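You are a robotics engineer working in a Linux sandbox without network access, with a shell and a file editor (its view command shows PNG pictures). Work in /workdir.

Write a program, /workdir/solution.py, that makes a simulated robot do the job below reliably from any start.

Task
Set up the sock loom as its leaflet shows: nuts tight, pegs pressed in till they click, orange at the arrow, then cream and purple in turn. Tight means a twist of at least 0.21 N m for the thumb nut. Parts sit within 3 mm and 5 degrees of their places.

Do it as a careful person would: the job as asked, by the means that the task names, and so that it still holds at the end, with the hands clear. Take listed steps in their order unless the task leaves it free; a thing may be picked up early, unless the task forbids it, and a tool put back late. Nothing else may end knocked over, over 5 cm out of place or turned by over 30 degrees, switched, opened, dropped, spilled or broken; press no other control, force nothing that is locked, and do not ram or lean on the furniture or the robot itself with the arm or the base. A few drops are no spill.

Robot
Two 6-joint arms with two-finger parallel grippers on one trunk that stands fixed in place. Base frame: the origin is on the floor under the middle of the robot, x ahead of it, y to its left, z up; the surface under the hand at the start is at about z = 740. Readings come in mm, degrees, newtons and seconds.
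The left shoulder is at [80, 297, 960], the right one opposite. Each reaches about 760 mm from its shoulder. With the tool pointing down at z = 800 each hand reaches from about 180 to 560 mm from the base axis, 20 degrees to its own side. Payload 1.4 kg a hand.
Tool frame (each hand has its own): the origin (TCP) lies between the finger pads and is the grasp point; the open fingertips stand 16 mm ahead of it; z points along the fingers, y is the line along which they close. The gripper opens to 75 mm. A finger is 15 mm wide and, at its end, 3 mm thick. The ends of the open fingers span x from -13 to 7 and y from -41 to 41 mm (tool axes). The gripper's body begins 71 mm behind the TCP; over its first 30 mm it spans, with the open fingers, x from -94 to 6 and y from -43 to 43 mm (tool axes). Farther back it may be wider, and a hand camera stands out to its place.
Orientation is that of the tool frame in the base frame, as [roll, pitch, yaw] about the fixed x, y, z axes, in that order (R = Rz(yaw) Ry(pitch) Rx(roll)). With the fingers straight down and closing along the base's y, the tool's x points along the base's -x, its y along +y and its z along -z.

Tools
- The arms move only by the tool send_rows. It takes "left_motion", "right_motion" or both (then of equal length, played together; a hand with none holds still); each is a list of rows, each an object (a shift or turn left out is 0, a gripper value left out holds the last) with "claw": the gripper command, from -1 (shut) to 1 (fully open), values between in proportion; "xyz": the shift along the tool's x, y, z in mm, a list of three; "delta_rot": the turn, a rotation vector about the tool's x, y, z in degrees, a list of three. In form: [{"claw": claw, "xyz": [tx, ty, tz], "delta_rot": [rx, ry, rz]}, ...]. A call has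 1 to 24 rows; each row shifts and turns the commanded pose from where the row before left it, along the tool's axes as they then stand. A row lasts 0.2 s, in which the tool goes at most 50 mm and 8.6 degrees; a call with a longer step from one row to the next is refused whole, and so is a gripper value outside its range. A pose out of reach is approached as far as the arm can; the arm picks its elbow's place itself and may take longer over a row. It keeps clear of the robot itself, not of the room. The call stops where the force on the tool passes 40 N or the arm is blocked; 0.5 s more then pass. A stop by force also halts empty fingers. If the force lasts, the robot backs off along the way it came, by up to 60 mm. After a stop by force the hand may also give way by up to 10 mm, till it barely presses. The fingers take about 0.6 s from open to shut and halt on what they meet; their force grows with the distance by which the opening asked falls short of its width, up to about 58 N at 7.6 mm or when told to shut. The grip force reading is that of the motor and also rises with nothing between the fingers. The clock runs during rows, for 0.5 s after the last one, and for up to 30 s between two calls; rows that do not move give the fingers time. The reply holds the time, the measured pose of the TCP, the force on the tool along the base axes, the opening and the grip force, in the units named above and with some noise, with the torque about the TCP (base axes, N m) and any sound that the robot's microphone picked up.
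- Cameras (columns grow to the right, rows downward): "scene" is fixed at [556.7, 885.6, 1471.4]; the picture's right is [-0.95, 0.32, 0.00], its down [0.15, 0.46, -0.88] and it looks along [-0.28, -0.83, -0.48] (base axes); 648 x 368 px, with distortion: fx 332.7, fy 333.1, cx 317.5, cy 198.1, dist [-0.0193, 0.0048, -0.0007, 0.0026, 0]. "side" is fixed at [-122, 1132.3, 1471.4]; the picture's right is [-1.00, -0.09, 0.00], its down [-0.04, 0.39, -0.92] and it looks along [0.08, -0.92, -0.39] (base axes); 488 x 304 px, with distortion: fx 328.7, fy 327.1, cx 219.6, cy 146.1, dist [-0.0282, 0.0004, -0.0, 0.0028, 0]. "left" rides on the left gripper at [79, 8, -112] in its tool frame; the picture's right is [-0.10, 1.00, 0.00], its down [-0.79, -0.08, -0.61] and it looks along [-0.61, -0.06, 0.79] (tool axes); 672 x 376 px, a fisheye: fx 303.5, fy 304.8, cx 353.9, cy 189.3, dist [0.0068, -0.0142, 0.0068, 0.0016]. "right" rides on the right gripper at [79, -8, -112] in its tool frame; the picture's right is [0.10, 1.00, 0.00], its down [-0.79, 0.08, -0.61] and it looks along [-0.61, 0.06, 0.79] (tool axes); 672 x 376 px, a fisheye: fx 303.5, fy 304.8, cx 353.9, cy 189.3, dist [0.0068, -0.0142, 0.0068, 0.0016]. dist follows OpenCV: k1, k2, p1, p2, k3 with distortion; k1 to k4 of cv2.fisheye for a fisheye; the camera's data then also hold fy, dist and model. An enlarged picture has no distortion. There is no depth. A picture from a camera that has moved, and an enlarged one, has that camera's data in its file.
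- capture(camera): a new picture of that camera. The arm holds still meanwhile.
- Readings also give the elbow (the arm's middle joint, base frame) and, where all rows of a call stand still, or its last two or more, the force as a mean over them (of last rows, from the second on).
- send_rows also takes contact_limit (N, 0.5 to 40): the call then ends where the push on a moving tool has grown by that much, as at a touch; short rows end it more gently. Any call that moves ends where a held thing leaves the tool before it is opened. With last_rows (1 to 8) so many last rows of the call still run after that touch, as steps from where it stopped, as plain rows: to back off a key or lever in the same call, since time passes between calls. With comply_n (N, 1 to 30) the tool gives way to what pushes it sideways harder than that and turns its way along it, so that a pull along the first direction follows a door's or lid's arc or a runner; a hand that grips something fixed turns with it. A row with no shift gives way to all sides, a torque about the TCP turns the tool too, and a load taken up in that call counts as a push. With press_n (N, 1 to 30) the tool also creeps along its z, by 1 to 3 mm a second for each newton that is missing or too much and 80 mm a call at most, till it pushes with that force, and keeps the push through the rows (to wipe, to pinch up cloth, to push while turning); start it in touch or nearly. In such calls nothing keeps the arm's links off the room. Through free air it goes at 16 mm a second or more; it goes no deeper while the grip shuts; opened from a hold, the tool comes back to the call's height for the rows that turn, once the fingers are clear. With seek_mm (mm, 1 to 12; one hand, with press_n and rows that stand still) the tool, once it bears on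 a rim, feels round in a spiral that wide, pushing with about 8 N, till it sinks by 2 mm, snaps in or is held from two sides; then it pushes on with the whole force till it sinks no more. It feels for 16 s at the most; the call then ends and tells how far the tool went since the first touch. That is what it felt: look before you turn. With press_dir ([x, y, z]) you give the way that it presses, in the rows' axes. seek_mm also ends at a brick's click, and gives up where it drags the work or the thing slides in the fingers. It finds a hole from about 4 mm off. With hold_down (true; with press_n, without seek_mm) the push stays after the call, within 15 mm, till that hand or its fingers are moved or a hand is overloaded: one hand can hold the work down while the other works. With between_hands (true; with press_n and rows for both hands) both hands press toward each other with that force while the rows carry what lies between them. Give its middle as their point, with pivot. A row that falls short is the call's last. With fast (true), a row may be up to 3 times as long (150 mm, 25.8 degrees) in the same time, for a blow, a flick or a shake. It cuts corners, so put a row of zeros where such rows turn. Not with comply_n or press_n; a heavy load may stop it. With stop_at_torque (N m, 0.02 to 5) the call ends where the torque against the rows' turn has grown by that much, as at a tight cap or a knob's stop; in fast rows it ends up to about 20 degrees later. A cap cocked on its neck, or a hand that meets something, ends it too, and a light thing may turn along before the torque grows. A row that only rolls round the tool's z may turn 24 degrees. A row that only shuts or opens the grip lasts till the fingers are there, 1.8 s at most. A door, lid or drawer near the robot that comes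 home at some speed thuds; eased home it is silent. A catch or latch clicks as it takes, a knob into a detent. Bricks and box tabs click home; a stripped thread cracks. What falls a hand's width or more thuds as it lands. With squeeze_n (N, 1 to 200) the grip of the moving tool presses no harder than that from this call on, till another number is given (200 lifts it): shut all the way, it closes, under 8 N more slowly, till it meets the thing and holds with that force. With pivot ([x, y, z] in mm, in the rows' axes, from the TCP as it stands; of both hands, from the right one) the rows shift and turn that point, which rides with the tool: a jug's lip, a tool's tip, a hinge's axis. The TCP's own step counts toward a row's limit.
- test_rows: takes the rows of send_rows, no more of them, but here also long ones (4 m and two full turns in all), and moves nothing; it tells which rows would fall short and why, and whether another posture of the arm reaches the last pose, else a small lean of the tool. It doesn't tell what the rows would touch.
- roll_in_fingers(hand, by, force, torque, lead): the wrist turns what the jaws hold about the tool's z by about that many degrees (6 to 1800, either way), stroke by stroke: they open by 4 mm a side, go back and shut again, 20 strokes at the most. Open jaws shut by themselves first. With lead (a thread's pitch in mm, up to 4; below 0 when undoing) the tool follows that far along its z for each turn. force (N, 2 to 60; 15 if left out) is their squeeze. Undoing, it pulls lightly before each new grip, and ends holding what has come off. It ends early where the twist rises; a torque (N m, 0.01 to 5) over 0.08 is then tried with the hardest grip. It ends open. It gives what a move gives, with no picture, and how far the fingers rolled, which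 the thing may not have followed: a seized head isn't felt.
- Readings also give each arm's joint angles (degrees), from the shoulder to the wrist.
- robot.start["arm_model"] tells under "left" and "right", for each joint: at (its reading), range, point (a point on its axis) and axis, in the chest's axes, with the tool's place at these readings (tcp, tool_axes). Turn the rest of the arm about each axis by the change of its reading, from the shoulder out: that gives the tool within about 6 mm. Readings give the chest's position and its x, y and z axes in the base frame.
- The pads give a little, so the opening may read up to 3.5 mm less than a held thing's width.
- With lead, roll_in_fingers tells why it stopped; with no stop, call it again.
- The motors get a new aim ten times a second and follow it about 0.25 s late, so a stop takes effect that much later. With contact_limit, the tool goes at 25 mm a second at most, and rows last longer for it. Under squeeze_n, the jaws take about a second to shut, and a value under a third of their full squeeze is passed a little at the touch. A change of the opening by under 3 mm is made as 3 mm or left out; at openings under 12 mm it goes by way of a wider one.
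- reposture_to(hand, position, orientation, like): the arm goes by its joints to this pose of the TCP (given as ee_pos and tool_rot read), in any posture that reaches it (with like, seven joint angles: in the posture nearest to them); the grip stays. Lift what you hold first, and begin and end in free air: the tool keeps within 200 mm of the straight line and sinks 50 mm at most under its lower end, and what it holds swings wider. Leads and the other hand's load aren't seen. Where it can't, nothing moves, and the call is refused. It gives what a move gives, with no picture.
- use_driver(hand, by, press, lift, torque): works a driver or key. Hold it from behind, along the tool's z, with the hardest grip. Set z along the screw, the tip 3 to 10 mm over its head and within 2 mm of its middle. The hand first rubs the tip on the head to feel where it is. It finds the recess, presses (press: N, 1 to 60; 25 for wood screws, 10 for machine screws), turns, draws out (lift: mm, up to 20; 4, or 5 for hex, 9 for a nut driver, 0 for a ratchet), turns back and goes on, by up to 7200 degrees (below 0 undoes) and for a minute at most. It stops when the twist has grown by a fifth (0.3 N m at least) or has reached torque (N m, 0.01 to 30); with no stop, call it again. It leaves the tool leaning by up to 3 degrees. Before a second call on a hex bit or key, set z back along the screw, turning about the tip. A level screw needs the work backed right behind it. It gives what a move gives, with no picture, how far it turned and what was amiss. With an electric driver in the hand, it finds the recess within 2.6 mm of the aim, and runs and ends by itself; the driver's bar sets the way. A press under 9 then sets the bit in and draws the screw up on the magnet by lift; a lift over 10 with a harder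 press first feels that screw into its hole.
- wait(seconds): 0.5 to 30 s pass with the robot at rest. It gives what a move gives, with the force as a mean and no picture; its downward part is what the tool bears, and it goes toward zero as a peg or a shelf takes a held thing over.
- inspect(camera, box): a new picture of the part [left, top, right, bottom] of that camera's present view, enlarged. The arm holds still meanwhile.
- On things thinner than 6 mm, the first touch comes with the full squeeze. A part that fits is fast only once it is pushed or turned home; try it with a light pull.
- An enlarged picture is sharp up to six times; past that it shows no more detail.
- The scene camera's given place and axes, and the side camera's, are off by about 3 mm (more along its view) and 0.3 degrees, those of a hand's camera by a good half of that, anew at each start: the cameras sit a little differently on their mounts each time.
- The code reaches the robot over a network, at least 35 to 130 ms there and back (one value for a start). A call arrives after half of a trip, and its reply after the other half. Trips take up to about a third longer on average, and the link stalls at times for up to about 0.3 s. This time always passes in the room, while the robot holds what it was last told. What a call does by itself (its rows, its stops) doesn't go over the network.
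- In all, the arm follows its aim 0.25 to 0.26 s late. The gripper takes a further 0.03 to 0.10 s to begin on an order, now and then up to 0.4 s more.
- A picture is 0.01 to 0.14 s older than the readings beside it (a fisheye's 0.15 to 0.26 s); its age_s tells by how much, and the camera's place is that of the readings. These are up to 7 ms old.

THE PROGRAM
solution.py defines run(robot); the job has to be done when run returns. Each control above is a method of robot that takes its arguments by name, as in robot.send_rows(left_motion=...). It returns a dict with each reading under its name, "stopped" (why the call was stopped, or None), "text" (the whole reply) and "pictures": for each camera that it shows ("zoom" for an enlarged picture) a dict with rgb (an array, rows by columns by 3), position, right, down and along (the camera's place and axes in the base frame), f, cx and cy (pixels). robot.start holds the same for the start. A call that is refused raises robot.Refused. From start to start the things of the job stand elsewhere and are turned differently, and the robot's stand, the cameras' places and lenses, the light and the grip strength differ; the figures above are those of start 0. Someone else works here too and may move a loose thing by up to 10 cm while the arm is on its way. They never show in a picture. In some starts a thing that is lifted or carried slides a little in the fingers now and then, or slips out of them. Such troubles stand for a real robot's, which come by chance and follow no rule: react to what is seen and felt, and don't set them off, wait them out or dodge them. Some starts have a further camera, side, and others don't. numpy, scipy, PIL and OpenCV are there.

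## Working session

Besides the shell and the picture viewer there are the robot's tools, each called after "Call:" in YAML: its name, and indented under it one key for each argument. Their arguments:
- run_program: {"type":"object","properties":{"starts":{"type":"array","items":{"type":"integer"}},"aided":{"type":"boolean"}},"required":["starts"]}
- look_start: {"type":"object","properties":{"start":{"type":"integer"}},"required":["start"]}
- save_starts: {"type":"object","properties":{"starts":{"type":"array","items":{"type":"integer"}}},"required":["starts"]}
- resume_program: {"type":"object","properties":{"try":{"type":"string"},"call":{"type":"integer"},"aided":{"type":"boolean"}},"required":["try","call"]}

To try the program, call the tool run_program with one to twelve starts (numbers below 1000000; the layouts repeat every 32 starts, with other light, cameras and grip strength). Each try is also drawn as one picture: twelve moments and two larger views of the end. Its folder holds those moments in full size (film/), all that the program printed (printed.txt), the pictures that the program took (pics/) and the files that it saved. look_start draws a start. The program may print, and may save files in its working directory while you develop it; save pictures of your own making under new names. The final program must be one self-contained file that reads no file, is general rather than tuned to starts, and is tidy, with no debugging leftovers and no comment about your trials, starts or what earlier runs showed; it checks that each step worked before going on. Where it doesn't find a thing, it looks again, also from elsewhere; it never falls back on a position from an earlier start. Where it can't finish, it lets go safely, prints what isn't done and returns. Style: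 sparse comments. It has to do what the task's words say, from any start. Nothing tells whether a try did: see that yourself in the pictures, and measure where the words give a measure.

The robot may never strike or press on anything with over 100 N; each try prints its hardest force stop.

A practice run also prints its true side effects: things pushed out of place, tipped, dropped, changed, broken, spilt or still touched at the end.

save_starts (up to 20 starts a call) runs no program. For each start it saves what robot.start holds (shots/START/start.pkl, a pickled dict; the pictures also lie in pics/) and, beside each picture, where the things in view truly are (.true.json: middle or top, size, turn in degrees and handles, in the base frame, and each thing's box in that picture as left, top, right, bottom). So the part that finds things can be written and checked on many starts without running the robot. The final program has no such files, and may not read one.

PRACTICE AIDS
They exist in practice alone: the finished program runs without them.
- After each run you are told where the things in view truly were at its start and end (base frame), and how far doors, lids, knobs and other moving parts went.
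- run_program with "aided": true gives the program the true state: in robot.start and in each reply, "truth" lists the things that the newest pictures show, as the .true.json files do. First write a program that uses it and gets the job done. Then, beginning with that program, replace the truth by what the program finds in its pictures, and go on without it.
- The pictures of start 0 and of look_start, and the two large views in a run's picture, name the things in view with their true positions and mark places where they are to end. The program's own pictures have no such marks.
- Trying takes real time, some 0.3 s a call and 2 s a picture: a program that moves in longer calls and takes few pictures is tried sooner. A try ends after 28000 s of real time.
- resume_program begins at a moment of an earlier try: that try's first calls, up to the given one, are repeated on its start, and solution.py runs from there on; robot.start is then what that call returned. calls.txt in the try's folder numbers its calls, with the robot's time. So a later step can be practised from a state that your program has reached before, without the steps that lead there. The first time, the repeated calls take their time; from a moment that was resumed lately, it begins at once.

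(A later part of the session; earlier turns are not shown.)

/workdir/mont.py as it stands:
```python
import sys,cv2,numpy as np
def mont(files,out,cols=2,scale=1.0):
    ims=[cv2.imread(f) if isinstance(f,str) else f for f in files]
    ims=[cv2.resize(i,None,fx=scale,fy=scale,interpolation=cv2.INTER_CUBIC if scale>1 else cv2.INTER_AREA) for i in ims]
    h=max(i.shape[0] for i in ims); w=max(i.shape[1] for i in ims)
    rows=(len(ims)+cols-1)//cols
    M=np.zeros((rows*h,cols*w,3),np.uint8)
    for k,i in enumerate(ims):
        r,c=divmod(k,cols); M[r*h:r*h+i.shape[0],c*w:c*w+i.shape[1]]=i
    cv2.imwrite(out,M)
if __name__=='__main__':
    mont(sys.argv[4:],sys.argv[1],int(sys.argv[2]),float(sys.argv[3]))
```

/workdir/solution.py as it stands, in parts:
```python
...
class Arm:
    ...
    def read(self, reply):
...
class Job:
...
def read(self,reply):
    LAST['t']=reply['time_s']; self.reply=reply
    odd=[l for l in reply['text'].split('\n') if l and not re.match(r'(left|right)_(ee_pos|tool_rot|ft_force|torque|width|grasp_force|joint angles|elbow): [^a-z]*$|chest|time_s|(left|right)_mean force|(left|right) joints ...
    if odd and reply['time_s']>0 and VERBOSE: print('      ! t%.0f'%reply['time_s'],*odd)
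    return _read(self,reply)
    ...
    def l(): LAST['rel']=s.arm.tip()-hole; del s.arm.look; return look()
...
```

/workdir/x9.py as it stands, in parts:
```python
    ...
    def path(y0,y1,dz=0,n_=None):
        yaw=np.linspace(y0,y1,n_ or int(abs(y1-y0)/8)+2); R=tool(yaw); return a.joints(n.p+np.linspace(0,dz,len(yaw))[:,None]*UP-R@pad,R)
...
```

```bash
cd /workdir && wc runs/024_start0/printed.txt && head -c 22000 runs/024_start0/printed.txt
```

```text
  351  4460 21967 runs/024_start0/printed.txt
t65 survey {'brown': 1, 'brass': 1, 'orange': 0, 'purple': 0, 'cream': 8, None: 8} v16
t95 survey {'brown': 2, 'brass': 2, 'orange': 1, 'purple': 7, 'cream': 8, None: 0} v22
t95 PICK right brown [-131.1 -148.1  760. ] h91 e-2 s0.83 yaw 91 lean 8 side 8 open 60 tw 0 cost 0.0  v22
   got w 42.6 p [-7.8 -0.   7.3] replanned yaw 90 lean 9 side 0
      measure 0.97 p [-6.8  0.1  7.4] v23
      measure 0.96 p [-6.7  0.2  7.3] v25
   on stud yaw 91 lean 10 side -0 t151
t151 PICK right brown [-181.4  176.5  759.2] h-103 e-1 s0.89 yaw 77 lean 17 side 13 open 51 tw 0 cost 4.4  v26
   got w 42.6 p [4.1 0.6 5.5] replanned yaw 77 lean 16 side 0
      measure 0.96 p [5.2 0.1 5.2] v28
      measure 0.92 p [5.2 0.2 5.2] v30
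      measure 0.94 p [5.  0.3 4.8] v32
   on stud yaw 91 lean 16 side -0 t235
t235 PICK right brass [-141.   -11.9  759. ] h0 e0 s0.89 yaw -60 lean 10 side 0 open 45 tw 0 cost 0.0  v33
   got w 26.9 p [-0.8 -0.2  5.6] 
      measure 0.96 p [-0.3  0.2  5.5] v34
      measure 0.95 p [-0.2  0.3  5.5] v36
   on stud yaw -61 lean 9 side 0 t294
t294 tighten [   0. -173.  785.]
   tight right yaw -98 lean 0 side -0 62 [0.05, 0.11, 0.11, 0.04, 0.1, 0.08, 0.12, 0.1, 0.1, 0.1, 0.26, 0.17, 0.31, 0.46]
t664 survey {'brown': 0, 'brass': 1, 'orange': 1, 'purple': 7, 'cream': 8, None: 0} v47
t664 PICK left brass [-75.9 102.5 759. ] h-0 e-0 s0.87 yaw -15 lean 10 side 0 open 45 tw 0 cost 0.0  v47
   got w 26.9 p [-2.  -1.5  3.5] 
      measure 0.93 p [-2. -0.  4.] v48
      measure 0.96 p [-2.1  0.   4.1] v50
   on stud yaw -16 lean 9 side 0 t718
t718 tighten [  0. 173. 785.]
   tight left yaw 37 lean 0 side -1 72 [0.22, 0.13, 0.25, 0.3, 0.39, 0.18, 0.37, 0.38, 0.33, 0.34, 0.27, 0.16, 0.3, 0.43]
t1065 PICK left orange [-65.5 418.5 753.4] h-46 e-20 s0.63 yaw -46 lean 55 side 0 open 27 tw 0 cost 6.9 head v52
   got w 13.4 p [ 2.5 -3.1 11.1] b -54.4 side -0.5 
   swipe to 10.0 from -54
      wall [-42.8 326.7 809.5] yaw -90 lean -10 side 0 gain 64 n 14
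      measure 0.92 p [ 0.9 -0.  10.8] b 16.9 side -6.0 v54
      measure 0.93 p [ 1.2  0.1 11.3] b 16.1 side -6.4 v56
   enter [-32.9  90.3 771. ] yaw -41 aside 0.0 read [ 1.2 -1.9 -1.3] seen [ 1.4 -3.3 -0.9] miss
      measure 0.93 p [ 1.   0.1 11.1] b 16.4 side -6.5 v59
   enter [-32.8  90.2 771. ] yaw -41 aside 0.0 read [ 0.9 -2.3 -1.4] seen [ 1.4 -1.8 -0.8] miss
      measure 0.95 p [ 0.5  0.2 10.8] b 17.4 side -6.6 v62
   enter [-32.9  90.2 771. ] yaw -41 aside 1.2 read [ 0.8 -0.8 -3.3] seen [ 1.1 -0.1 -2.8] IN
      ! t1166 heard: snap
   press F 16 depth -10.0 True OK
t1172 PICK left purple STAND [ -9. 275. 779.] h-180 e90 s0.84 yaw -120 lean 10 side 0 open 23 tw 0 cost 0.0 head v64
   got w 13.7 p [ 0.  -0.5  9.6] b 10.1 side -0.7 
      measure 0.97 p [0.1 0.2 9.5] b 9.5 side -1.2 v66
   enter [-33.   30.1 771. ] yaw -46 aside 0.0 read [ 1.  -1.3 -0.8] seen [ 0.8 -2.4 -0.5] miss
      measure 0.99 p [0.2 0.1 9.6] b 9.2 side -1.2 v69
   enter [-32.6  30.4 771. ] yaw -46 aside 0.0 read [ 1.  -1.5 -3.1] seen [ 1.3 -0.5 -2.9] IN
      ! t1234 heard: snap
   press F 12 depth -10.3 True OK
t1240 PICK left purple [-131.   229.2  758. ] h92 e-2 s0.74 yaw -88 lean -12 side -0 open 27 tw 0 cost 6.9 head v71
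   got w 13.4 p [-1.3  0.1 11.3] b 80.0 side -0.3 
   swipe to 15.0 from 80
      wall [-133.7  271.4  807.5] yaw -90 lean 35 side 0 gain -65 n 15
      measure 0.56 p [-1.8  0.1 10.6] b 17.1 side -7.7 v73
      measure 0.97 p [-1.8  0.2  9.9] b 47.5 side -9.4 v74
   swipe to 15.0 from 47
      wall [-133.8  255.3  810.9] yaw -90 lean 15 side 0 gain -32 n 8
      measure 0.64 p [-1.4  0.4  9.2] b 22.6 side -10.5 v76
      measure 0.98 p [-1.4  0.3  8.9] b 32.6 side -10.6 v77
      measure 0.95 p [-1.6  0.3  9. ] b 33.1 side -10.3 v79
   enter [ 33.3  30.  771. ] yaw -41 aside 0.0 read [ 2.4 -3.1 -0.8] seen [ 2.5 -5.2 -0.2] miss
      measure 0.92 p [-0.3 -0.1  9.9] b 30.1 side -9.7 v82
   enter [-35.2 -30.8 771. ] yaw -51 aside 0.0 read [ 3.9 -3.9 -2.3] seen [ 4.3 -3.2 -1.7] miss
      measure 0.92 p [-0.2  0.   9.7] b 30.5 side -9.3 v85
   enter [-32.9 -28.1 771. ] yaw -51 aside 1.2 read [ 3.8 -2.  -3.5] seen [ 4.6 -1.1 -3.1] IN
      ! t1362 heard: snap
   press F 16 depth -11.1 True OK
t1368 PICK left purple [ 19.1 380.3 757.9] h-174 e-2 s0.72 yaw 6 lean -12 side -0 open 27 tw 0 cost 6.8 head v87
   got w 13.4 p [ 0.   0.1 11.6] b 80.5 side -1.1 
   swipe to 15.0 from 81
      wall [ 49.8 324.5 808.6] yaw 90 lean 35 side 0 gain -66 n 15
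      measure 0.97 p [ 0.6  0.1 10.3] b 10.3 side -0.0 v89
      measure 0.98 p [1.2 0.1 9.8] b 9.5 side 0.0 v91
   enter [ 33.   90.1 771. ] yaw -36 aside 0.0 read [-0.8 -2.6 -1.6] seen [-0.5 -4.5 -1.1] miss
      measure 0.99 p [1.3 0.1 9.4] b 8.3 side 0.1 v94
   enter [ 33.  90. 771.] yaw -60 aside 0.0 read [ 0.2 -0.3 -4.6] seen [ 0.4 -0.3 -4. ] IN
      ! t1450 heard: snap
   press F 8 depth -10.4 True OK
t1456 PICK right purple [ 69.  235.2 757.6] h13 e-1 s0.65 yaw 13 lean 36 side 0 open 20 tw 0 cost 8.0 head v96
   got w 13.4 p [ 3.1  0.9 11.1] b -54.4 side -0.9 
   swipe to 10.0 from -54
      wall [-36.1  30.3 817.5] yaw 0 lean -10 side 0 gain 64 n 14
      measure 0.59 p [ 1.6  1.1 10.2] b 6.4 side 1.6 v98
      measure 0.95 p [2.2 0.4 9.8] b -1.4 side 4.4 v99
      measure 0.97 p [2.4 0.4 9.4] b -1.5 side 4.6 v101
   enter [ 33. -30. 771.] yaw 24 aside 0.0 read [ 1.8 -2.5 -1.3] seen [ 3.  -4.2 -1. ] miss
      measure 0.96 p [2.5 0.2 9. ] b -2.8 side 5.4 v104
   enter [-33. -90. 771.] yaw 20 aside 0.0 read [-0.  -0.7 -1.6] seen [ 0.8 -2.2 -0.7] miss
      measure 0.97 p [2.7 0.2 8.7] b -3.2 side 5.5 v107
   enter [ 33. -90. 771.] yaw 17 aside 1.2 read [ 0.5  0.6 -3. ] seen [ 0.5  0.  -2.5] IN
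      ! t1555 heard: snap
   press F 12 depth -9.8 True OK
t1561 PICK left purple [102.2 396.3 758. ] h-139 e-1 s0.72 yaw 41 lean 4 side -0 open 27 tw 0 cost 10.6 head v109
   got w 13.4 p [ 1.4  1.6 12.2] b 95.8 side -0.4 
   swipe to 25.0 from 96
      wall [ 80.  273.5 807.4] yaw -90 lean 50 side 0 gain -68 n 15
      measure 0.91 p [ 1.1  0.1 11. ] b 34.2 side 7.2 v111
      measure 0.87 p [ 2.4  0.3 11.2] b 31.3 side 7.2 v113
   enter [-33. -90. 771.] yaw -54 aside 0.0 read [ 3.  -1.2 -4.4] seen [ 3.8 -1.  -3.5] IN
      ! t1637 heard: snap
   press F 16 depth -11.5 True OK
t1644 CARRY left purple [-100.6  358.2  757.6] h166 e-1 s0.78 yaw -14 lean 4 side -0 open 19 tw 0 cost 0.3  v115
   got w 10.4 p [-22.8   1.4  12. ] b 95.6 side -0.6 
   laid yaw 19 lean 5 side 1 [-134.1  131.8  800.8]
t1687 PICK right purple [-130.5  131.7  757.7] h-161 e-1 s0.79 yaw 19 lean -11 side -0 open 27 tw 0 cost 6.8 head v118
   got w 13.4 p [-2.   1.5 11.7] b 80.1 side -0.9 
   swipe to 10.0 from 80
      wall [-34.5 121.6 814.9] yaw 90 lean 35 side 0 gain -67 n 15
      measure 0.93 p [-0.2  0.3 11.7] b 6.1 side 6.5 v120
      measure 0.98 p [ 0.5  0.2 11.2] b 5.4 side 6.8 v122
   enter [ 33.  30. 771.] yaw 31 aside 0.0 read [ 0.1 -1.2 -1.6] seen [ 0.1 -2.1 -1.4] miss
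      measure 0.97 p [ 0.7  0.1 10.6] b 3.9 side 7.0 v125
   enter [ 33. -30. 771.] yaw 24 aside 0.0 read [-0.2 -0.4 -3.4] seen [ 0.5  0.3 -2.5] IN
      ! t1780 heard: snap
   press F 16 depth -10.8 True OK
t1786 CARRY left purple [-87.3 240.6 757.8] h-163 e-1 s0.56 yaw -73 lean 20 side -1 open 59 tw 0 cost 4.1  v127
   got w 51.0 p [ 4.  20.4 10.2] b 82.5 side -89.7 
   laid yaw 19 lean 20 side 0 [-105.4  128.9  804.6]
t1834 PICK right purple [-105.2  128.5  757.7] h-72 e-1 s0.69 yaw 108 lean -11 side -0 open 27 tw 0 cost 6.8 head v130
   got w 13.7 p [-2.  -1.1 11.5] b 80.1 side 0.4 
   swipe to 10.0 from 80
      wall [-37.1 121.8 814.7] yaw 90 lean 35 side 0 gain -67 n 15
      measure 0.94 p [-2.6 -0.1  9.9] b 7.2 side 0.9 v132
      measure 0.99 p [-2.2  0.1  9.5] b 6.9 side 0.4 v134
   enter [ 33.  30. 771.] yaw 31 aside 0.0 read [ 0.4  1.1 -3.6] seen [ 0.6 -0.1 -3.6] IN
      ! t1908 heard: snap
   press F 16 depth -10.7 True OK
t1914 PICK right cream STAND [  -9. -275.  779.] h-180 e90 s0.66 yaw -105 lean 10 side 0 open 23 tw 0 cost 0.0 head v136
   got w 13.4 p [0.  0.2 8.4] b 10.1 side 0.5 
      measure 0.99 p [-0.   0.1  7.9] b 9.6 side 0.8 v138
   enter [-33. -60. 771.] yaw 24 aside 0.0 read [ 0.5 -0.2 -2.8] seen [ 0.5 -0.  -2.7] IN
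      ! t1962 heard: snap
   press F 16 depth -10.0 True OK
t1968 PICK right cream [  19.8 -368.4  758.1] h51 e-2 s0.83 yaw 51 lean 32 side 0 open 27 tw 0 cost 6.8 head v140
   got w 13.4 p [ 2.3  1.  11.2] b -60.3 side 0.1 
   swipe to 10.0 from -60
      wall [  10.9 -324.9  808.7] yaw 90 lean -15 side 0 gain 67 n 15
      measure 0.82 p [2.  0.2 9.9] b 4.7 side -5.8 v142
      measure 0.98 p [2.7 0.2 9. ] b 4.3 side -5.9 v144
   enter [ 32.8 -60.  771. ] yaw 20 aside 0.0 read [ 1.1 -0.7 -0.8] seen [ 1.7 -1.5 -0.8] miss
      measure 0.98 p [3.1 0.2 8.3] b 3.1 side -6.5 v147
   enter [ 32.6 -60.1 771. ] yaw 20 aside 0.0 read [-0.4 -0.7 -1.5] seen [ 0.7 -0.5 -0.7] miss
      measure 1.00 p [3.3 0.2 7.9] b 2.9 side -6.7 v150
   enter [   0. -119.  771.] yaw 14 aside 1.2 read [-0.4  0.7 -6.6] seen [ 0.  -0.1 -6.7] IN
   press F 28 depth -8.7 False FAIL
      measure 0.99 p [3.5 0.2 7.6] b 0.3 side -7.0 v154
   enter [ 32.9 -60.  771. ] yaw 21 aside -1.2 read [ 2.1 -2.   0.6] seen [ 1.5 -2.8  0.6] miss
      measure 0.99 p [3.6 0.2 7.4] b -0.1 side -7.4 v157
   enter [ 33.1 -59.8 771. ] yaw 21 aside 0.0 read [ 1.1 -0.8  0.1] seen [ 1.5 -1.1  0.9] miss
      measure 0.99 p [3.7 0.2 7.2] b -0.2 side -7.7 v160
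   enter [ 33.2 -59.8 771. ] yaw 21 aside 0.0 read [2.  0.  0.3] seen [2.7 0.2 1. ] miss
      measure 0.99 p [3.8 0.2 7.1] b -0.2 side -7.9 v163
   enter [ 33.  -0. 771.] yaw 28 aside 1.2 read [ 5.  -1.6  1.5] seen [ 6.1 -3.4  1.2] miss
      measure 0.99 p [3.8 0.2 7. ] b -0.3 side -8.2 v166
   enter [ 32.8 -60.3 771. ] yaw 20 aside -1.2 read [ 2.  -2.4  1.1] seen [ 2.8 -2.6  1. ] miss
      measure 0.99 p [3.8 0.2 7. ] b -1.1 side -8.4 v169
   enter [ 33. -60. 771.] yaw 21 aside 0.0 read [2.5 0.7 0.1] seen [3.2 0.8 1.1] miss
      measure 0.99 p [3.8 0.2 6.9] b -1.2 side -8.6 v172
   enter [ 33. -60. 771.] yaw 21 aside 0.0 read [-0.7 -0.9 -0.6] seen [-0.1 -0.8  0.3] miss
      measure 0.99 p [3.8 0.2 6.9] b -1.3 side -8.6 v175
   enter [ 33. -60. 771.] yaw 21 aside 1.2 read [2.1 0.7 0.3] seen [3.2 0.8 1.3] miss
      measure 0.82 p [4.1 0.1 6.4] b -3.6 side -7.8 v178
   enter [   0.  -119.6  771. ] yaw 14 aside -1.2 read [-2.6 -0.5  1. ] seen [-2.4 -1.2  1. ] miss
Trouble: the peg does not go in
   recover t2229 [   7.1 -120.5  838.9] w 12.9 v180
   laid yaw 140 lean 41 side -1 [-137.   125.8  823.8]
t2253 PICK right cream [-149.7 -221.9  758.3] h-93 e-2 s0.82 yaw 87 lean -12 side -0 open 27 tw 0 cost 6.8 head v182
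   got w 13.4 p [-1.8 -0.1 10.6] b 79.6 side 0.8 
   swipe to 10.0 from 80
      wall [ -85.7 -322.4  806.1] yaw -90 lean 35 side 0 gain -67 n 15
      measure 0.43 p [-1.8 -0.1 10.6] b 13.0 side 0.8 v184
      measure 0.46 p [-1.8 -0.1 10.6] b 13.0 side 0.8 v185
Trouble: the peg is not to be made out in the fingers
   recover t2304 [ -87.2 -324.9  830.2] w 12.9 v186
   laid yaw 100 lean -32 side 0 [-132.5  -57.1  801.2]
t2329 PICK right cream [-154.2  141.1  782.7] h132 e-0 s0.82 yaw 132 lean 30 side 0 open 27 tw 0 cost 6.8 head v188
Trouble: the cream peg is not where it was
   recover t2336 [-137.3  120.8  825.5] w 48.4 v189
t2353 PICK right cream [-143.2  130.   757.9] h129 e-1 s0.87 yaw -51 lean -11 side -0 open 27 tw 0 cost 6.8 head v192
   got w 13.4 p [-2.3  0.2 10.9] b 80.2 side 0.6 
   swipe to 10.0 from 80
      wall [-35.8 121.9 814.1] yaw 90 lean 35 side 0 gain -67 n 15
      measure 0.44 p [-2.3  0.2 10.9] b 13.0 side 0.6 v194
      measure 0.49 p [-2.3  0.2 10.9] b 13.0 side 0.6 v195
Trouble: the peg is not to be made out in the fingers
   recover t2401 [-37.9 125.  838.2] w 12.6 v196
   laid yaw -80 lean -31 side 1 [ -96.4 -188.   803.7]
t2425 PICK right cream [-125.8  -79.3  757.8] h-74 e-1 s0.87 yaw 106 lean -11 side -0 open 27 tw 0 cost 6.8 head v198
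   got w 13.4 p [-1.9  1.1 10.4] b 80.1 side 0.9 
   swipe to 10.0 from 80
      wall [-34.9 122.4 813.9] yaw 90 lean 35 side 0 gain -67 n 15
      measure 0.74 p [-3.2  0.3  9. ] b 13.3 side 7.4 v200
      measure 0.58 p [-2.9 -0.3  8.7] b 13.1 side 8.3 v201
      measure 0.99 p [-0.9 -0.   9.5] b 9.4 side 8.3 v203
   enter [  0.5 119.2 771. ] yaw 42 aside 0.0 read [-0.8 -0.1 -9.8] seen [-0.6  0.2 -9.7] IN
   press F 28 depth -9.7 False OK
t2506 PICK right cream [-100.4 -164.3  758.2] h95 e-2 s0.83 yaw -85 lean -12 side -0 open 27 tw 0 cost 6.8 head v206
   got w 13.4 p [-1.5  0.7 11.3] b 79.4 side -0.1 
   swipe to 10.0 from 79
      wall [ -86.4 -322.3  806.8] yaw -90 lean 35 side 0 gain -66 n 15
      measure 0.31 p [-1.5  0.7 11.3] b 13.0 side -0.1 v208
      measure 0.25 p [-1.5  0.7 11.3] b 13.0 side -0.1 v209
Trouble: the peg is not to be made out in the fingers
   recover t2553 [ -87.  -327.1  830.7] w 12.6 v210
   laid yaw -80 lean -32 side 1 [-118.   -78.   804.5]
t2574 PICK right cream [-124.5  -56.1  757.9] h99 e-1 s0.84 yaw 99 lean 31 side 0 open 27 tw 0 cost 6.8 head v212
   got w 13.4 p [ 1.   0.  11.6] b -60.4 side 0.6 
   swipe to 10.0 from -60
      wall [-36.  -62.3 817.4] yaw 0 lean -15 side 0 gain 67 n 15
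      measure 0.17 p [ 1.   0.  11.6] b 7.0 side 0.6 v214
      measure 0.36 p [ 1.   0.  11.6] b 7.0 side 0.6 v215
Trouble: the peg is not to be made out in the fingers
   recover t2626 [-48.8 -65.9 844.2] w 12.6 v216
   laid yaw 121 lean -37 side -1 [-121.    60.3  803.4]
t2649 PICK right cream [  78.7 -381.3  758. ] h-19 e-1 s0.88 yaw -19 lean 31 side 0 open 27 tw 0 cost 6.8 head v218
   got w 13.4 p [ 1.4  0.3 12.8] b -59.9 side -0.1 
   swipe to 10.0 from -60
      wall [  57.9 -325.3  810.5] yaw 90 lean -15 side 0 gain 67 n 15
      measure 0.74 p [ 0.8 -0.3 12.5] b 7.0 side -5.4 v220
      measure 0.87 p [-0.4  0.2 10.9] b 9.9 side -6.3 v221
      measure 0.99 p [-0.2  0.3 10.3] b 9.9 side -6.5 v223
   enter [ 33.  -0. 771.] yaw 28 aside 0.0 read [ -2.1  -0.1 -10.1] seen [-1.   0.2 -9.9] IN
   press F 28 depth -9.9 False OK
t2732 PICK right cream [-126.3   54.   758. ] h-61 e-1 s0.82 yaw 119 lean -6 side -0 open 27 tw 0 cost 6.9 head v226
   got w 13.4 p [-1.   0.4 10.8] b 84.9 side -1.0 
   swipe to 10.0 from 85
      wall [-35.6 122.3 814.1] yaw 90 lean 40 side 0 gain -67 n 15
      measure 0.09 p [-1.   0.4 10.8] b 18.0 side -1.0 v228
      measure 0.21 p [-1.   0.4 10.8] b 18.0 side -1.0 v229
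Trouble: the peg is not to be made out in the fingers
   recover t2775 [-37.8 127.2 837.3] w 12.6 v230
   laid yaw -60 lean -27 side 1 [-134.3  -22.6  805.3]
t2799 PICK right cream [-148.6   -5.6  757.9] h128 e-1 s0.87 yaw -52 lean -11 side -0 open 27 tw 0 cost 6.8 head v232
   got w 13.4 p [-1.5 -0.  10.6] b 80.2 side 0.0 
   swipe to 10.0 from 80
      wall [-36.  122.7 814.2] yaw 90 lean 35 side 0 gain -67 n 15
      measure 0.17 p [-1.5 -0.  10.6] b 13.0 side 0.0 v234
      measure 0.20 p [-1.5 -0.  10.6] b 13.0 side 0.0 v235
Trouble: the peg is not to be made out in the fingers
   recover t2840 [-36.2 125.5 836.4] w 12.9 v236
   laid yaw 100 lean -31 side -0 [-107.8    1.4  803.1]
t2862 PICK right cream [-103.   -22.   757.8] h-74 e-1 s0.81 yaw 106 lean -11 side -0 open 27 tw 0 cost 6.8 head v238
   got w 13.4 p [-0.9 -0.2 11.3] b 79.8 side -0.9 
   swipe to 10.0 from 80
      wall [  25.6 -270.3  808.3] yaw 90 lean 30 side 0 gain -70 n 15
      measure 0.98 p [-1.   0.2  9.6] b 8.5 side -5.2 v240
      measure 1.00 p [-0.8  0.1  9.2] b 8.3 side -5.3 v242
   enter [   0. -119.  771.] yaw 14 aside 0.0 read [ -0.6  -0.4 -10.3] seen [  0.1  -0.2 -10. ] IN
   press F 28 depth -10.0 False OK
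t2933 PICK right cream [ -19.1 -391.5  758.4] h-79 e-2 s0.76 yaw -79 lean 32 side 0 open 27 tw 0 cost 6.8 head v245
   got w 13.2 p [ 0.1 -1.3 12.3] b -60.3 side -1.1 
   swipe to 10.0 from -60
      wall [ -15.4 -326.7  810.3] yaw 90 lean -15 side 0 gain 67 n 15
      measure 0.82 p [-0.4 -0.  11.1] b 6.0 side -6.4 v247
      measure 1.00 p [-0.5  0.2 10.9] b 6.3 side -6.8 v249
   enter [ 32.8 -58.9 771. ] yaw 20 aside 0.0 read [-1.4 -0.5 -2.6] seen [-0.9 -1.  -2.1] IN
      ! t3003 heard: snap
   press F 16 depth -9.0 True OK
t3009 PICK right cream [-131.2 -356.1  757.7] h170 e-1 s0.83 yaw -10 lean -16 side -0 open 20 tw 0 cost 7.8 head v251
   got w 13.4 p [-3.4 -0.3 10.6] b 74.4 side 0.5 
   swipe to 10.0 from 74
      wall [-109.3 -322.9  806.6] yaw -90 lean 30 side 0 gain -64 n 14
      measure 0.44 p [-3.4 -0.3 10.6] b 10.0 side 0.5 v253
      measure 0.98 p [-3.7  0.1 10.8] b 71.2 side 2.4 v254
   swipe to 10.0 from 71
      wall [-109.8 -322.6  806.5] yaw -90 lean 30 side 0 gain -61 n 14
      measure 0.30 p [-3.7  0.1 10.8] b 10.0 side 2.4 v256
      measure 0.27 p [-3.7  0.1 10.8] b 10.0 side 2.4 v257
Trouble: the peg is not to be made out in the fingers
   recover t3074 [-113.2 -325.7  830.2] w 12.9 v258
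   laid yaw 80 lean -35 side -0 [-147.2   -3.1  800.4]
t3098 PICK right cream [-147.8  -23.6  757.6] h-103 e-1 s0.84 yaw 77 lean -11 side -0 open 27 tw 0 cost 6.9 head v260
   got w 13.4 p [-1.   0.4 11.2] b 80.2 side -1.3 
   swipe to 10.0 from 80
      wall [-133.9 -322.7  807. ] yaw -90 lean 35 side 0 gain -67 n 15
      measure 0.58 p [-3.4  0.5  9.3] b 23.2 side 1.1 v262
      measure 0.97 p [-3.2  0.2  8.1] b 57.1 side 0.8 v263
   swipe to 10.0 from 57
      wall [-133.7 -331.6  807.6] yaw -90 lean 20 side 0 gain -47 n 11
      measure 0.98 p [-2.1  0.1  8.3] b 6.8 side 0.6 v265
      measure 0.99 p [-2.   0.1  7.8] b 7.0 side 0.6 v267
   enter [ 33.1  60.  771. ] yaw 22 aside 0.0 read [-14.6   1.2 -10.1] seen [-13.9   1.1  -9.3] IN
   press F 28 depth -10.2 False OK
t3202 CARRY right cream [ 119.  -267.9  764.2] h98 e-16 s0.64 yaw -102 lean -0 side -5 open 26 tw -20 cost 5.8  v270
Trouble: the cream peg is not where it was
   recover t3221 [ 125.7 -264.   808.2] w 66.9 v272
t3237 CARRY right cream [ 124.5 -268.2  758.1] h80 e-2 s0.85 yaw -10 lean 45 side 2 open 59 tw 0 cost 10.2  v275
   got w 51.0 p [  7.4 -19.9   8.3] b -160.0 side 89.8 
   laid yaw 100 lean 19 side 1 [-132.7  189.6  800.9]
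t3286 PICK right cream [-129.6  188.   758.1] h-169 e-1 s0.75 yaw 11 lean -1 side -0 open 27 tw 0 cost 7.7 head v278
   got w 13.4 p [ 1.3 -0.1 10.7] b 90.3 side 0.4 
   swipe to 10.0 from 90
      wall [-117.7  323.3  806.9] yaw 90 lean 45 side 0 gain -67 n 15
      measure 0.00 p [ 1.3 -0.1 10.7] b 23.0 side 0.4 v280
      measure 0.00 p [ 1.3 -0.1 10.7] b 23.0 side 0.4 v281
Trouble: the peg is not to be made out in the fingers
   recover t3335 [-118.2  327.6  827.8] w 12.9 v282
   laid yaw -60 lean -23 side 0 [-111.4  139.4  805.3]
t3359 PICK right cream [-122.7  158.5  757.8] h117 e-1 s0.86 yaw 117 lean 26 side 0 open 27 tw 0 cost 6.9 head v284
   got w 13.4 p [ 0.9  0.5 12.2] b -65.3 side -0.0 
   swipe to 10.0 from -65
      wall [-36.   30.6 818. ] yaw 0 lean -15 side 0 gain 72 n 16
      measure 0.37 p [ 0.9  0.5 12.2] b 7.0 side -0.0 v286
      measure 0.97 p [-0.8  0.2 10.6] b -5.1 side 4.9 v287
      measure 0.99 p [-0.7  0.1 10.4] b -5.1 side 5.3 v289
   enter [-33.  60. 771.] yaw 27 aside 0.0 read [ 1.1 -1.6 -0.4] seen [ 2.2 -1.3  0.2] miss
   swipe to 10.0 from -5
      wall [-56.5  54.4 819.9] yaw 0 lean 10 side 0 gain 15 n 5
      measure 0.99 p [-0.8  0.1 10.4] b 9.0 side 7.0 v292
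      measure 0.96 p [-0.7  0.  10.3] b 9.0 side 7.1 v294
   enter [-32.7  60.2 771. ] yaw 39 aside 0.0 read [-0.4 -0.6 -3.6] seen [ 0.2 -0.  -2.9] IN
      ! t3464 heard: snap
   press F 12 depth -8.8 True OK
t3470 CARRY right cream [-102.8 -246.2  758. ] h174 e-1 s0.79 yaw 84 lean 15 side 1 open 59 tw 0 cost 3.1  v296
   got w 51.0 p [  2.6 -21.5  10.4] b 54.6 side 89.4 
   laid yaw 140 lean 20 side 0 [-126.7  104.5  802.6]
t3516 PICK right cream [-125.8  102.6  758.3] h-128 e-2 s0.82 yaw 52 lean -12 side -0 open 27 tw 0 cost 6.9 head v299
   got w 13.4 p [-1.9 -0.  10.4] b 80.1 side 0.2 
   swipe to 10.0 from 80
      wall [-141.5  321.8  805.2] yaw 90 lean 40 side 0 gain -62 n 14
      measure 0.00 p [-1.9 -0.  10.4] b 18.0 side 0.2 v301
      measure 0.00 p [-1.9 -0.  10.4] b 18.0 side 0.2 v302
Trouble: the peg is not to be made out in the fingers
   recover t3559 [-142.2  324.   824.1] w 12.9 v303
   laid yaw -40 lean -26 side 0 [-127.3 -124.7  805.8]
t3582 PICK right cream [-145.3 -109.5  758. ] h135 e-1 s0.86 yaw -45 lean -11 side -0 open 27 tw 0 cost 6.9 head v305
   got w 13.4 p [-1.6  0.7 11.2] b 80.2 side 0.2 
   swipe to 10.0 from 80
      wall [-134.2 -322.2  806.7] yaw -90 lean 35 side 0 gain -67 n 15
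      measure 0.23 p [-1.6  0.7 11.2] b 13.0 side 0.2 v307
      measure 0.40 p [-1.6  0.7 11.2] b 13.0 side 0.2 v308
Trouble: the peg is not to be made out in the fingers
   recover t3626 [-133.6 -326.3  833.8] w 12.6 v309
   laid yaw -160 lean -33 side 0 [-171.9 -381.5  807.1]
t3648 PICK right cream [-150.4 -373.5  758. ] h13 e-1 s0.86 yaw 13 lean 21 side 0 open 27 tw 0 cost 7.2 head v311
   got w 13.4 p [ 0.7  0.5 12.4] b -70.3 side 0.4 
   swipe to 10.0 from -70
      wall [-133.  -324.1  809.4] yaw 90 lean -25 side 0 gain 67 n 15
      measure 0.34 p [ 0.7  0.5 12.4] b -3.0 side 0.4 v313
      measure 0.96 p [-0.8  0.3 10.8] b -10.6 side -0.3 v314
   swipe to 10.0 from -11
      wall [-141.8 -248.3  812.3] yaw -90 lean 10 side 0 gain 21 n 6
      measure 0.95 p [-0.6  0.2  9.9] b 9.3 side -0.4 v316
      measure 0.99 p [-0.2  0.2  9.2] b 9.2 side -0.4 v318
   enter [-33.   0. 771.] yaw 44 aside 0.0 read [ 1.1 -1.3 -0.9] seen [ 1.7 -1.6 -0.5] miss
      measure 0.99 p [-0.   0.2  8.9] b 8.6 side -0.5 v321
   enter [-33.   0. 771.] yaw 32 aside 0.0 read [ 1.8  1.  -1.1] seen [ 2.8  0.9 -0.2] miss
      measure 0.99 p [0.2 0.1 8.6] b 8.4 side -0.4 v324
   enter [-32.9   0.  771. ] yaw 32 aside 1.2 read [-1.4  1.2 -9. ] seen [-0.7  0.4 -9. ] IN
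   press F 28 depth -9.7 False OK
END t3784 open {'brown': 0, 'brass': 0, 'orange': 0, 'purple': 0, 'cream': 0} tight 2 fails 13 cpu 282
```

View /workdir/runs/024_start0/film.png

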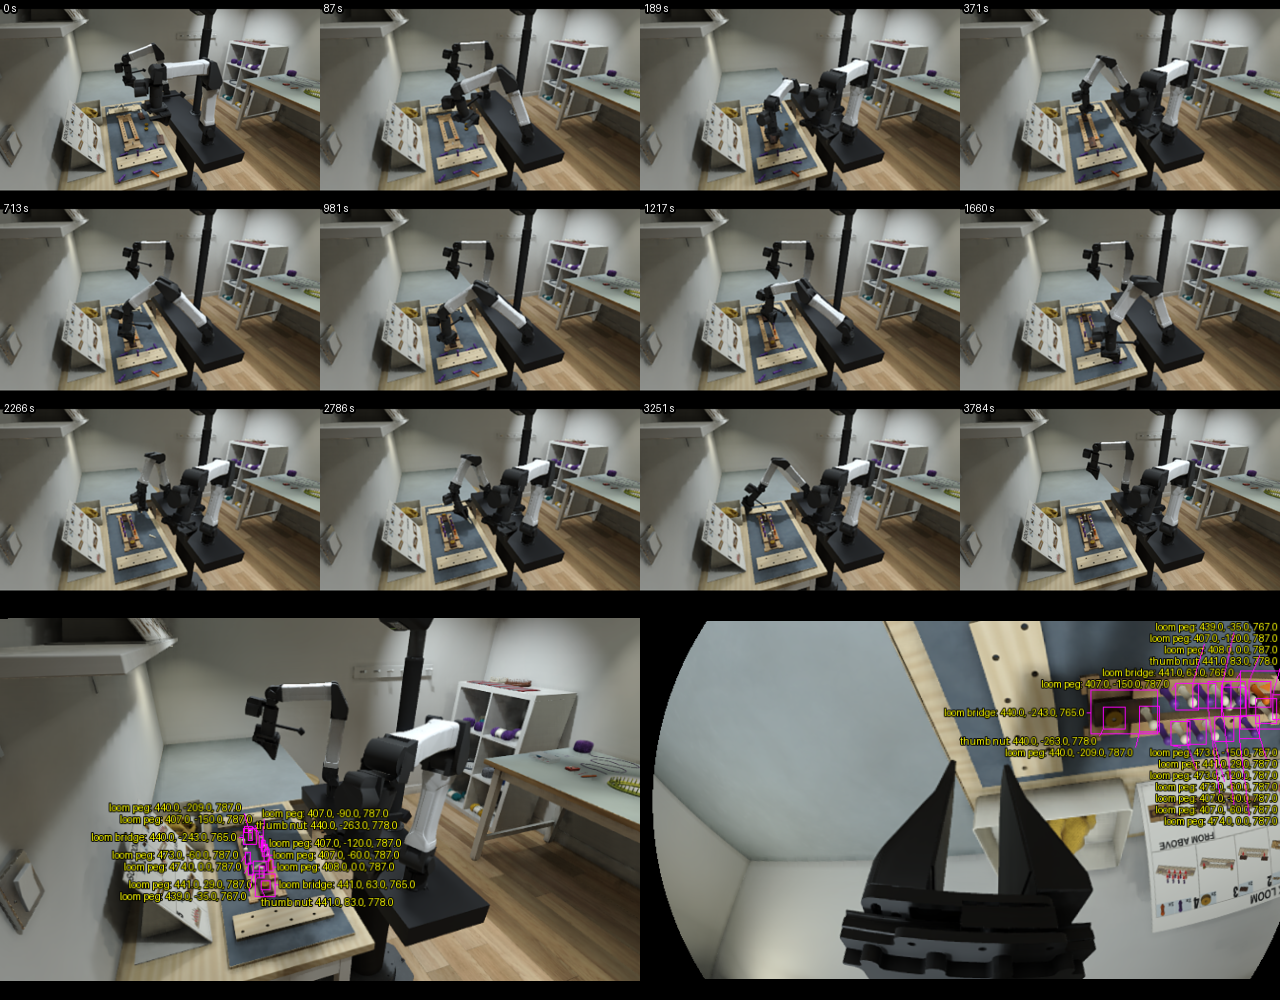

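```bash
cd /workdir && ls runs/024_start0 | head -20 && head -30 runs/024_start0/calls.txt && ls -la --time-style=full-iso runs/024_start0/pics | awk 'NR%40==4{print $7,$9}' && ls -la --time-style=full-iso runs/024_start0 && du -sh runs && df -h /workdir | tail -1
```

```text
after.pkl
calls.txt
film
film.png
pics
printed.txt
solution.py
views.pkl
1 0.8 s reposture_to
2 1.7 s reposture_to
3 3.9 s send_rows
4 6.8 s send_rows
5 6.9 s inspect
6 9.8 s send_rows
7 9.9 s inspect
8 12.9 s send_rows
9 13.0 s inspect
10 16.0 s send_rows
11 16.1 s inspect
12 19.3 s send_rows
13 21.7 s send_rows
14 21.9 s inspect
15 24.5 s send_rows
16 24.6 s inspect
17 27.5 s send_rows
18 27.6 s inspect
19 30.7 s send_rows
20 30.8 s inspect
21 33.9 s send_rows
22 34.2 s inspect
23 37.7 s send_rows
24 37.8 s inspect
25 42.3 s send_rows
26 42.4 s inspect
27 46.9 s send_rows
28 47.0 s inspect
29 51.5 s send_rows
30 51.6 s inspect
00:00:00.000000000 000_left.json
00:00:00.000000000 049_zoom.json
00:00:00.000000000 1074_zoom.json
00:00:00.000000000 1184_zoom.json
00:00:00.000000000 1254_zoom.json
00:00:00.000000000 1356_zoom.json
00:00:00.000000000 1476_zoom.json
00:00:00.000000000 1604_zoom.json
00:00:00.000000000 1721_zoom.json
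00:00:00.000000000 184_zoom.json
00:00:00.000000000 1959_zoom.json
00:00:00.000000000 2077_zoom.json
00:00:00.000000000 2170_zoom.json
00:00:00.000000000 568_zoom.json
00:00:00.000000000 695_zoom.json
00:00:00.000000000 801_zoom.json
00:00:00.000000000 932_zoom.json
total 3756
drwxr-xr-x  4 agent agent    4096 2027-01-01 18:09:05.764500801 +0000 .
drwxr-xr-x 45 agent agent    4096 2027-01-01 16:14:40.640211242 +0000 ..
-rw-r--r--  1 agent agent  475451 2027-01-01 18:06:12.632493499 +0000 after.pkl
-rw-r--r--  1 agent agent   48275 1970-01-01 00:00:00.000000000 +0000 calls.txt
drwxr-xr-x  2 agent agent    4096 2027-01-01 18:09:05.624500796 +0000 film
-rw-r--r--  1 agent agent 1410985 1970-01-01 00:00:00.000000000 +0000 film.png
drwxr-xr-x  2 agent agent   20480 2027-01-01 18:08:08.766993092 +0000 pics
-rw-r--r--  1 agent agent   21967 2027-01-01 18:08:14.115481268 +0000 printed.txt
-rw-r--r--  1 agent agent   84284 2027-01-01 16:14:40.646402418 +0000 solution.py
-rw-r--r--  1 agent agent 1745879 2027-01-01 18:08:08.836498400 +0000 views.pkl
1.4G	runs
/dev/vda        252G  2.8G   79G   4% /
```

```bash
cd /workdir
python3 dv.py 024_start0 4 0.45 184t 185t 194t 195t 208t 209t 214t 215t 228t 229t 280t 281t
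```

```text
(no output)
```

View /workdir/v/a.png

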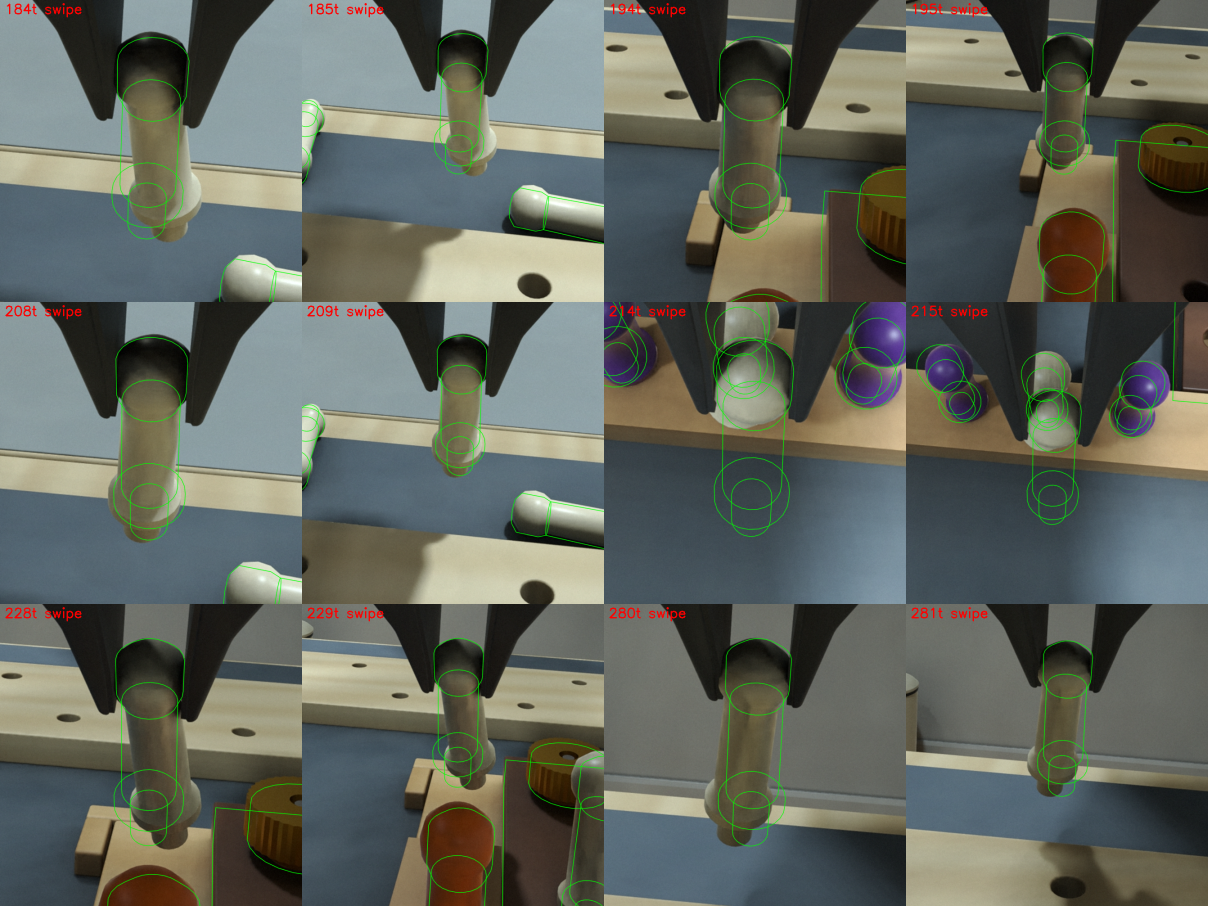

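```bash
cd /workdir && python3 - <<'E'
import os,glob
for d in sorted(glob.glob('runs/*')):
    try:
        t0=os.path.getmtime(d+'/solution.py'); t1=os.path.getmtime(d+'/printed.txt')
        L=open(d+'/calls.txt').read().strip().split('\n')
        n=len([l for l in L if l[0].isdigit()]); last=[l for l in L if l[0].isdigit()][-1].split()
        pics=sum('inspect' in l or 'capture' in l for l in L)
        print(d,'real %.0f'%(t1-t0),'calls',n,'pics',pics,'sim',last[1],'ratio %.2f'%((t1-t0)/float(last[1])), 'start %.0f'%(t0%86400))
    except Exception as e: print(d,e)
E
```

```text
runs/002_start0 real 10 calls 14 pics 6 sim 12.5 ratio 0.83 start 34097
runs/003_start0 real 1 calls 146 pics 0 sim 142.7 ratio 0.00 start 34334
runs/003_start33 real 0 calls 146 pics 0 sim 132.2 ratio 0.00 start 34333
runs/004_start0 real 0 calls 92 pics 44 sim 136.9 ratio 0.00 start 34484
runs/004_start32 real 0 calls 92 pics 44 sim 132.4 ratio 0.00 start 34483
runs/005_start12 real 105 calls 152 pics 72 sim 254.5 ratio 0.41 start 34894
runs/005_start3 real 104 calls 151 pics 72 sim 251.8 ratio 0.41 start 34894
runs/005_start6 real 115 calls 157 pics 72 sim 265.7 ratio 0.43 start 34893
runs/005_start9 real 97 calls 156 pics 72 sim 240.2 ratio 0.40 start 34894
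runs/006_start0 real 124 calls 58 pics 15 sim 71.9 ratio 1.72 start 35302
runs/007_start0 real 158 calls 67 pics 23 sim 114.8 ratio 1.38 start 35499
runs/008_start0 real 53 calls 36 pics 14 sim 60.4 ratio 0.88 start 35759
runs/009_start0 real 147 calls 48 pics 14 sim 74.5 ratio 1.97 start 36035
runs/010_start0 real 71 calls 45 pics 21 sim 77.5 ratio 0.92 start 36529
runs/011_start0 real 154 calls 86 pics 0 sim 215.6 ratio 0.71 start 36751
runs/011_start35 real 145 calls 86 pics 0 sim 211.3 ratio 0.69 start 36751
runs/012_start0 real 13 calls 9 pics 4 sim 12.6 ratio 1.00 start 37219
runs/013_start0 real 89 calls 68 pics 31 sim 98.2 ratio 0.90 start 37270
runs/014_start106 real 103 calls 72 pics 33 sim 99.4 ratio 1.04 start 37429
runs/014_start12 real 105 calls 70 pics 32 sim 97.0 ratio 1.09 start 37451
runs/014_start3 real 108 calls 73 pics 33 sim 109.0 ratio 0.99 start 37447
runs/014_start33 real 101 calls 70 pics 32 sim 97.2 ratio 1.04 start 37413
runs/014_start37 real 105 calls 70 pics 32 sim 98.5 ratio 1.06 start 37432
runs/014_start40 real 114 calls 72 pics 33 sim 103.7 ratio 1.10 start 37413
runs/014_start43 real 108 calls 71 pics 32 sim 107.2 ratio 1.00 start 37411
runs/014_start46 real 102 calls 72 pics 33 sim 102.4 ratio 1.00 start 37413
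runs/014_start6 real 103 calls 71 pics 32 sim 100.1 ratio 1.03 start 37430
runs/014_start71 real 104 calls 72 pics 33 sim 104.1 ratio 1.00 start 37450
runs/014_start77 real 108 calls 74 pics 33 sim 112.0 ratio 0.96 start 37454
runs/014_start9 real 109 calls 72 pics 33 sim 95.1 ratio 1.15 start 37432
runs/015_start0 real 1202 calls 293 pics 25 sim 391.1 ratio 3.07 start 40815
runs/015_start8 real 1175 calls 270 pics 31 sim 385.3 ratio 3.05 start 40816
runs/016_start32 real 631 calls 254 pics 20 sim 329.5 ratio 1.91 start 46333
runs/016_start8 real 596 calls 227 pics 20 sim 301.6 ratio 1.98 start 46333
runs/017_start40 real 1239 calls 332 pics 62 sim 468.3 ratio 2.65 start 47075
runs/017_start64 real 910 calls 305 pics 60 sim 411.9 ratio 2.21 start 47076
runs/018_start0 real 27 calls 23 pics 6 sim 33.3 ratio 0.81 start 49236
runs/019_start0 real 201 calls 69 pics 18 sim 114.9 ratio 1.75 start 49389
runs/020_start0 real 224 calls 87 pics 14 sim 205.6 ratio 1.09 start 51730
runs/021_start0 real 979 calls 120 pics 35 sim 471.6 ratio 2.08 start 52067
runs/022_start0 real 781 calls 274 pics 46 sim 447.0 ratio 1.75 start 53523
runs/023_start0 real 1117 calls 346 pics 32 sim 617.4 ratio 1.81 start 55693
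runs/024_start0 real 6813 calls 2104 pics 327 sim 3783.8 ratio 1.80 start 58481
```

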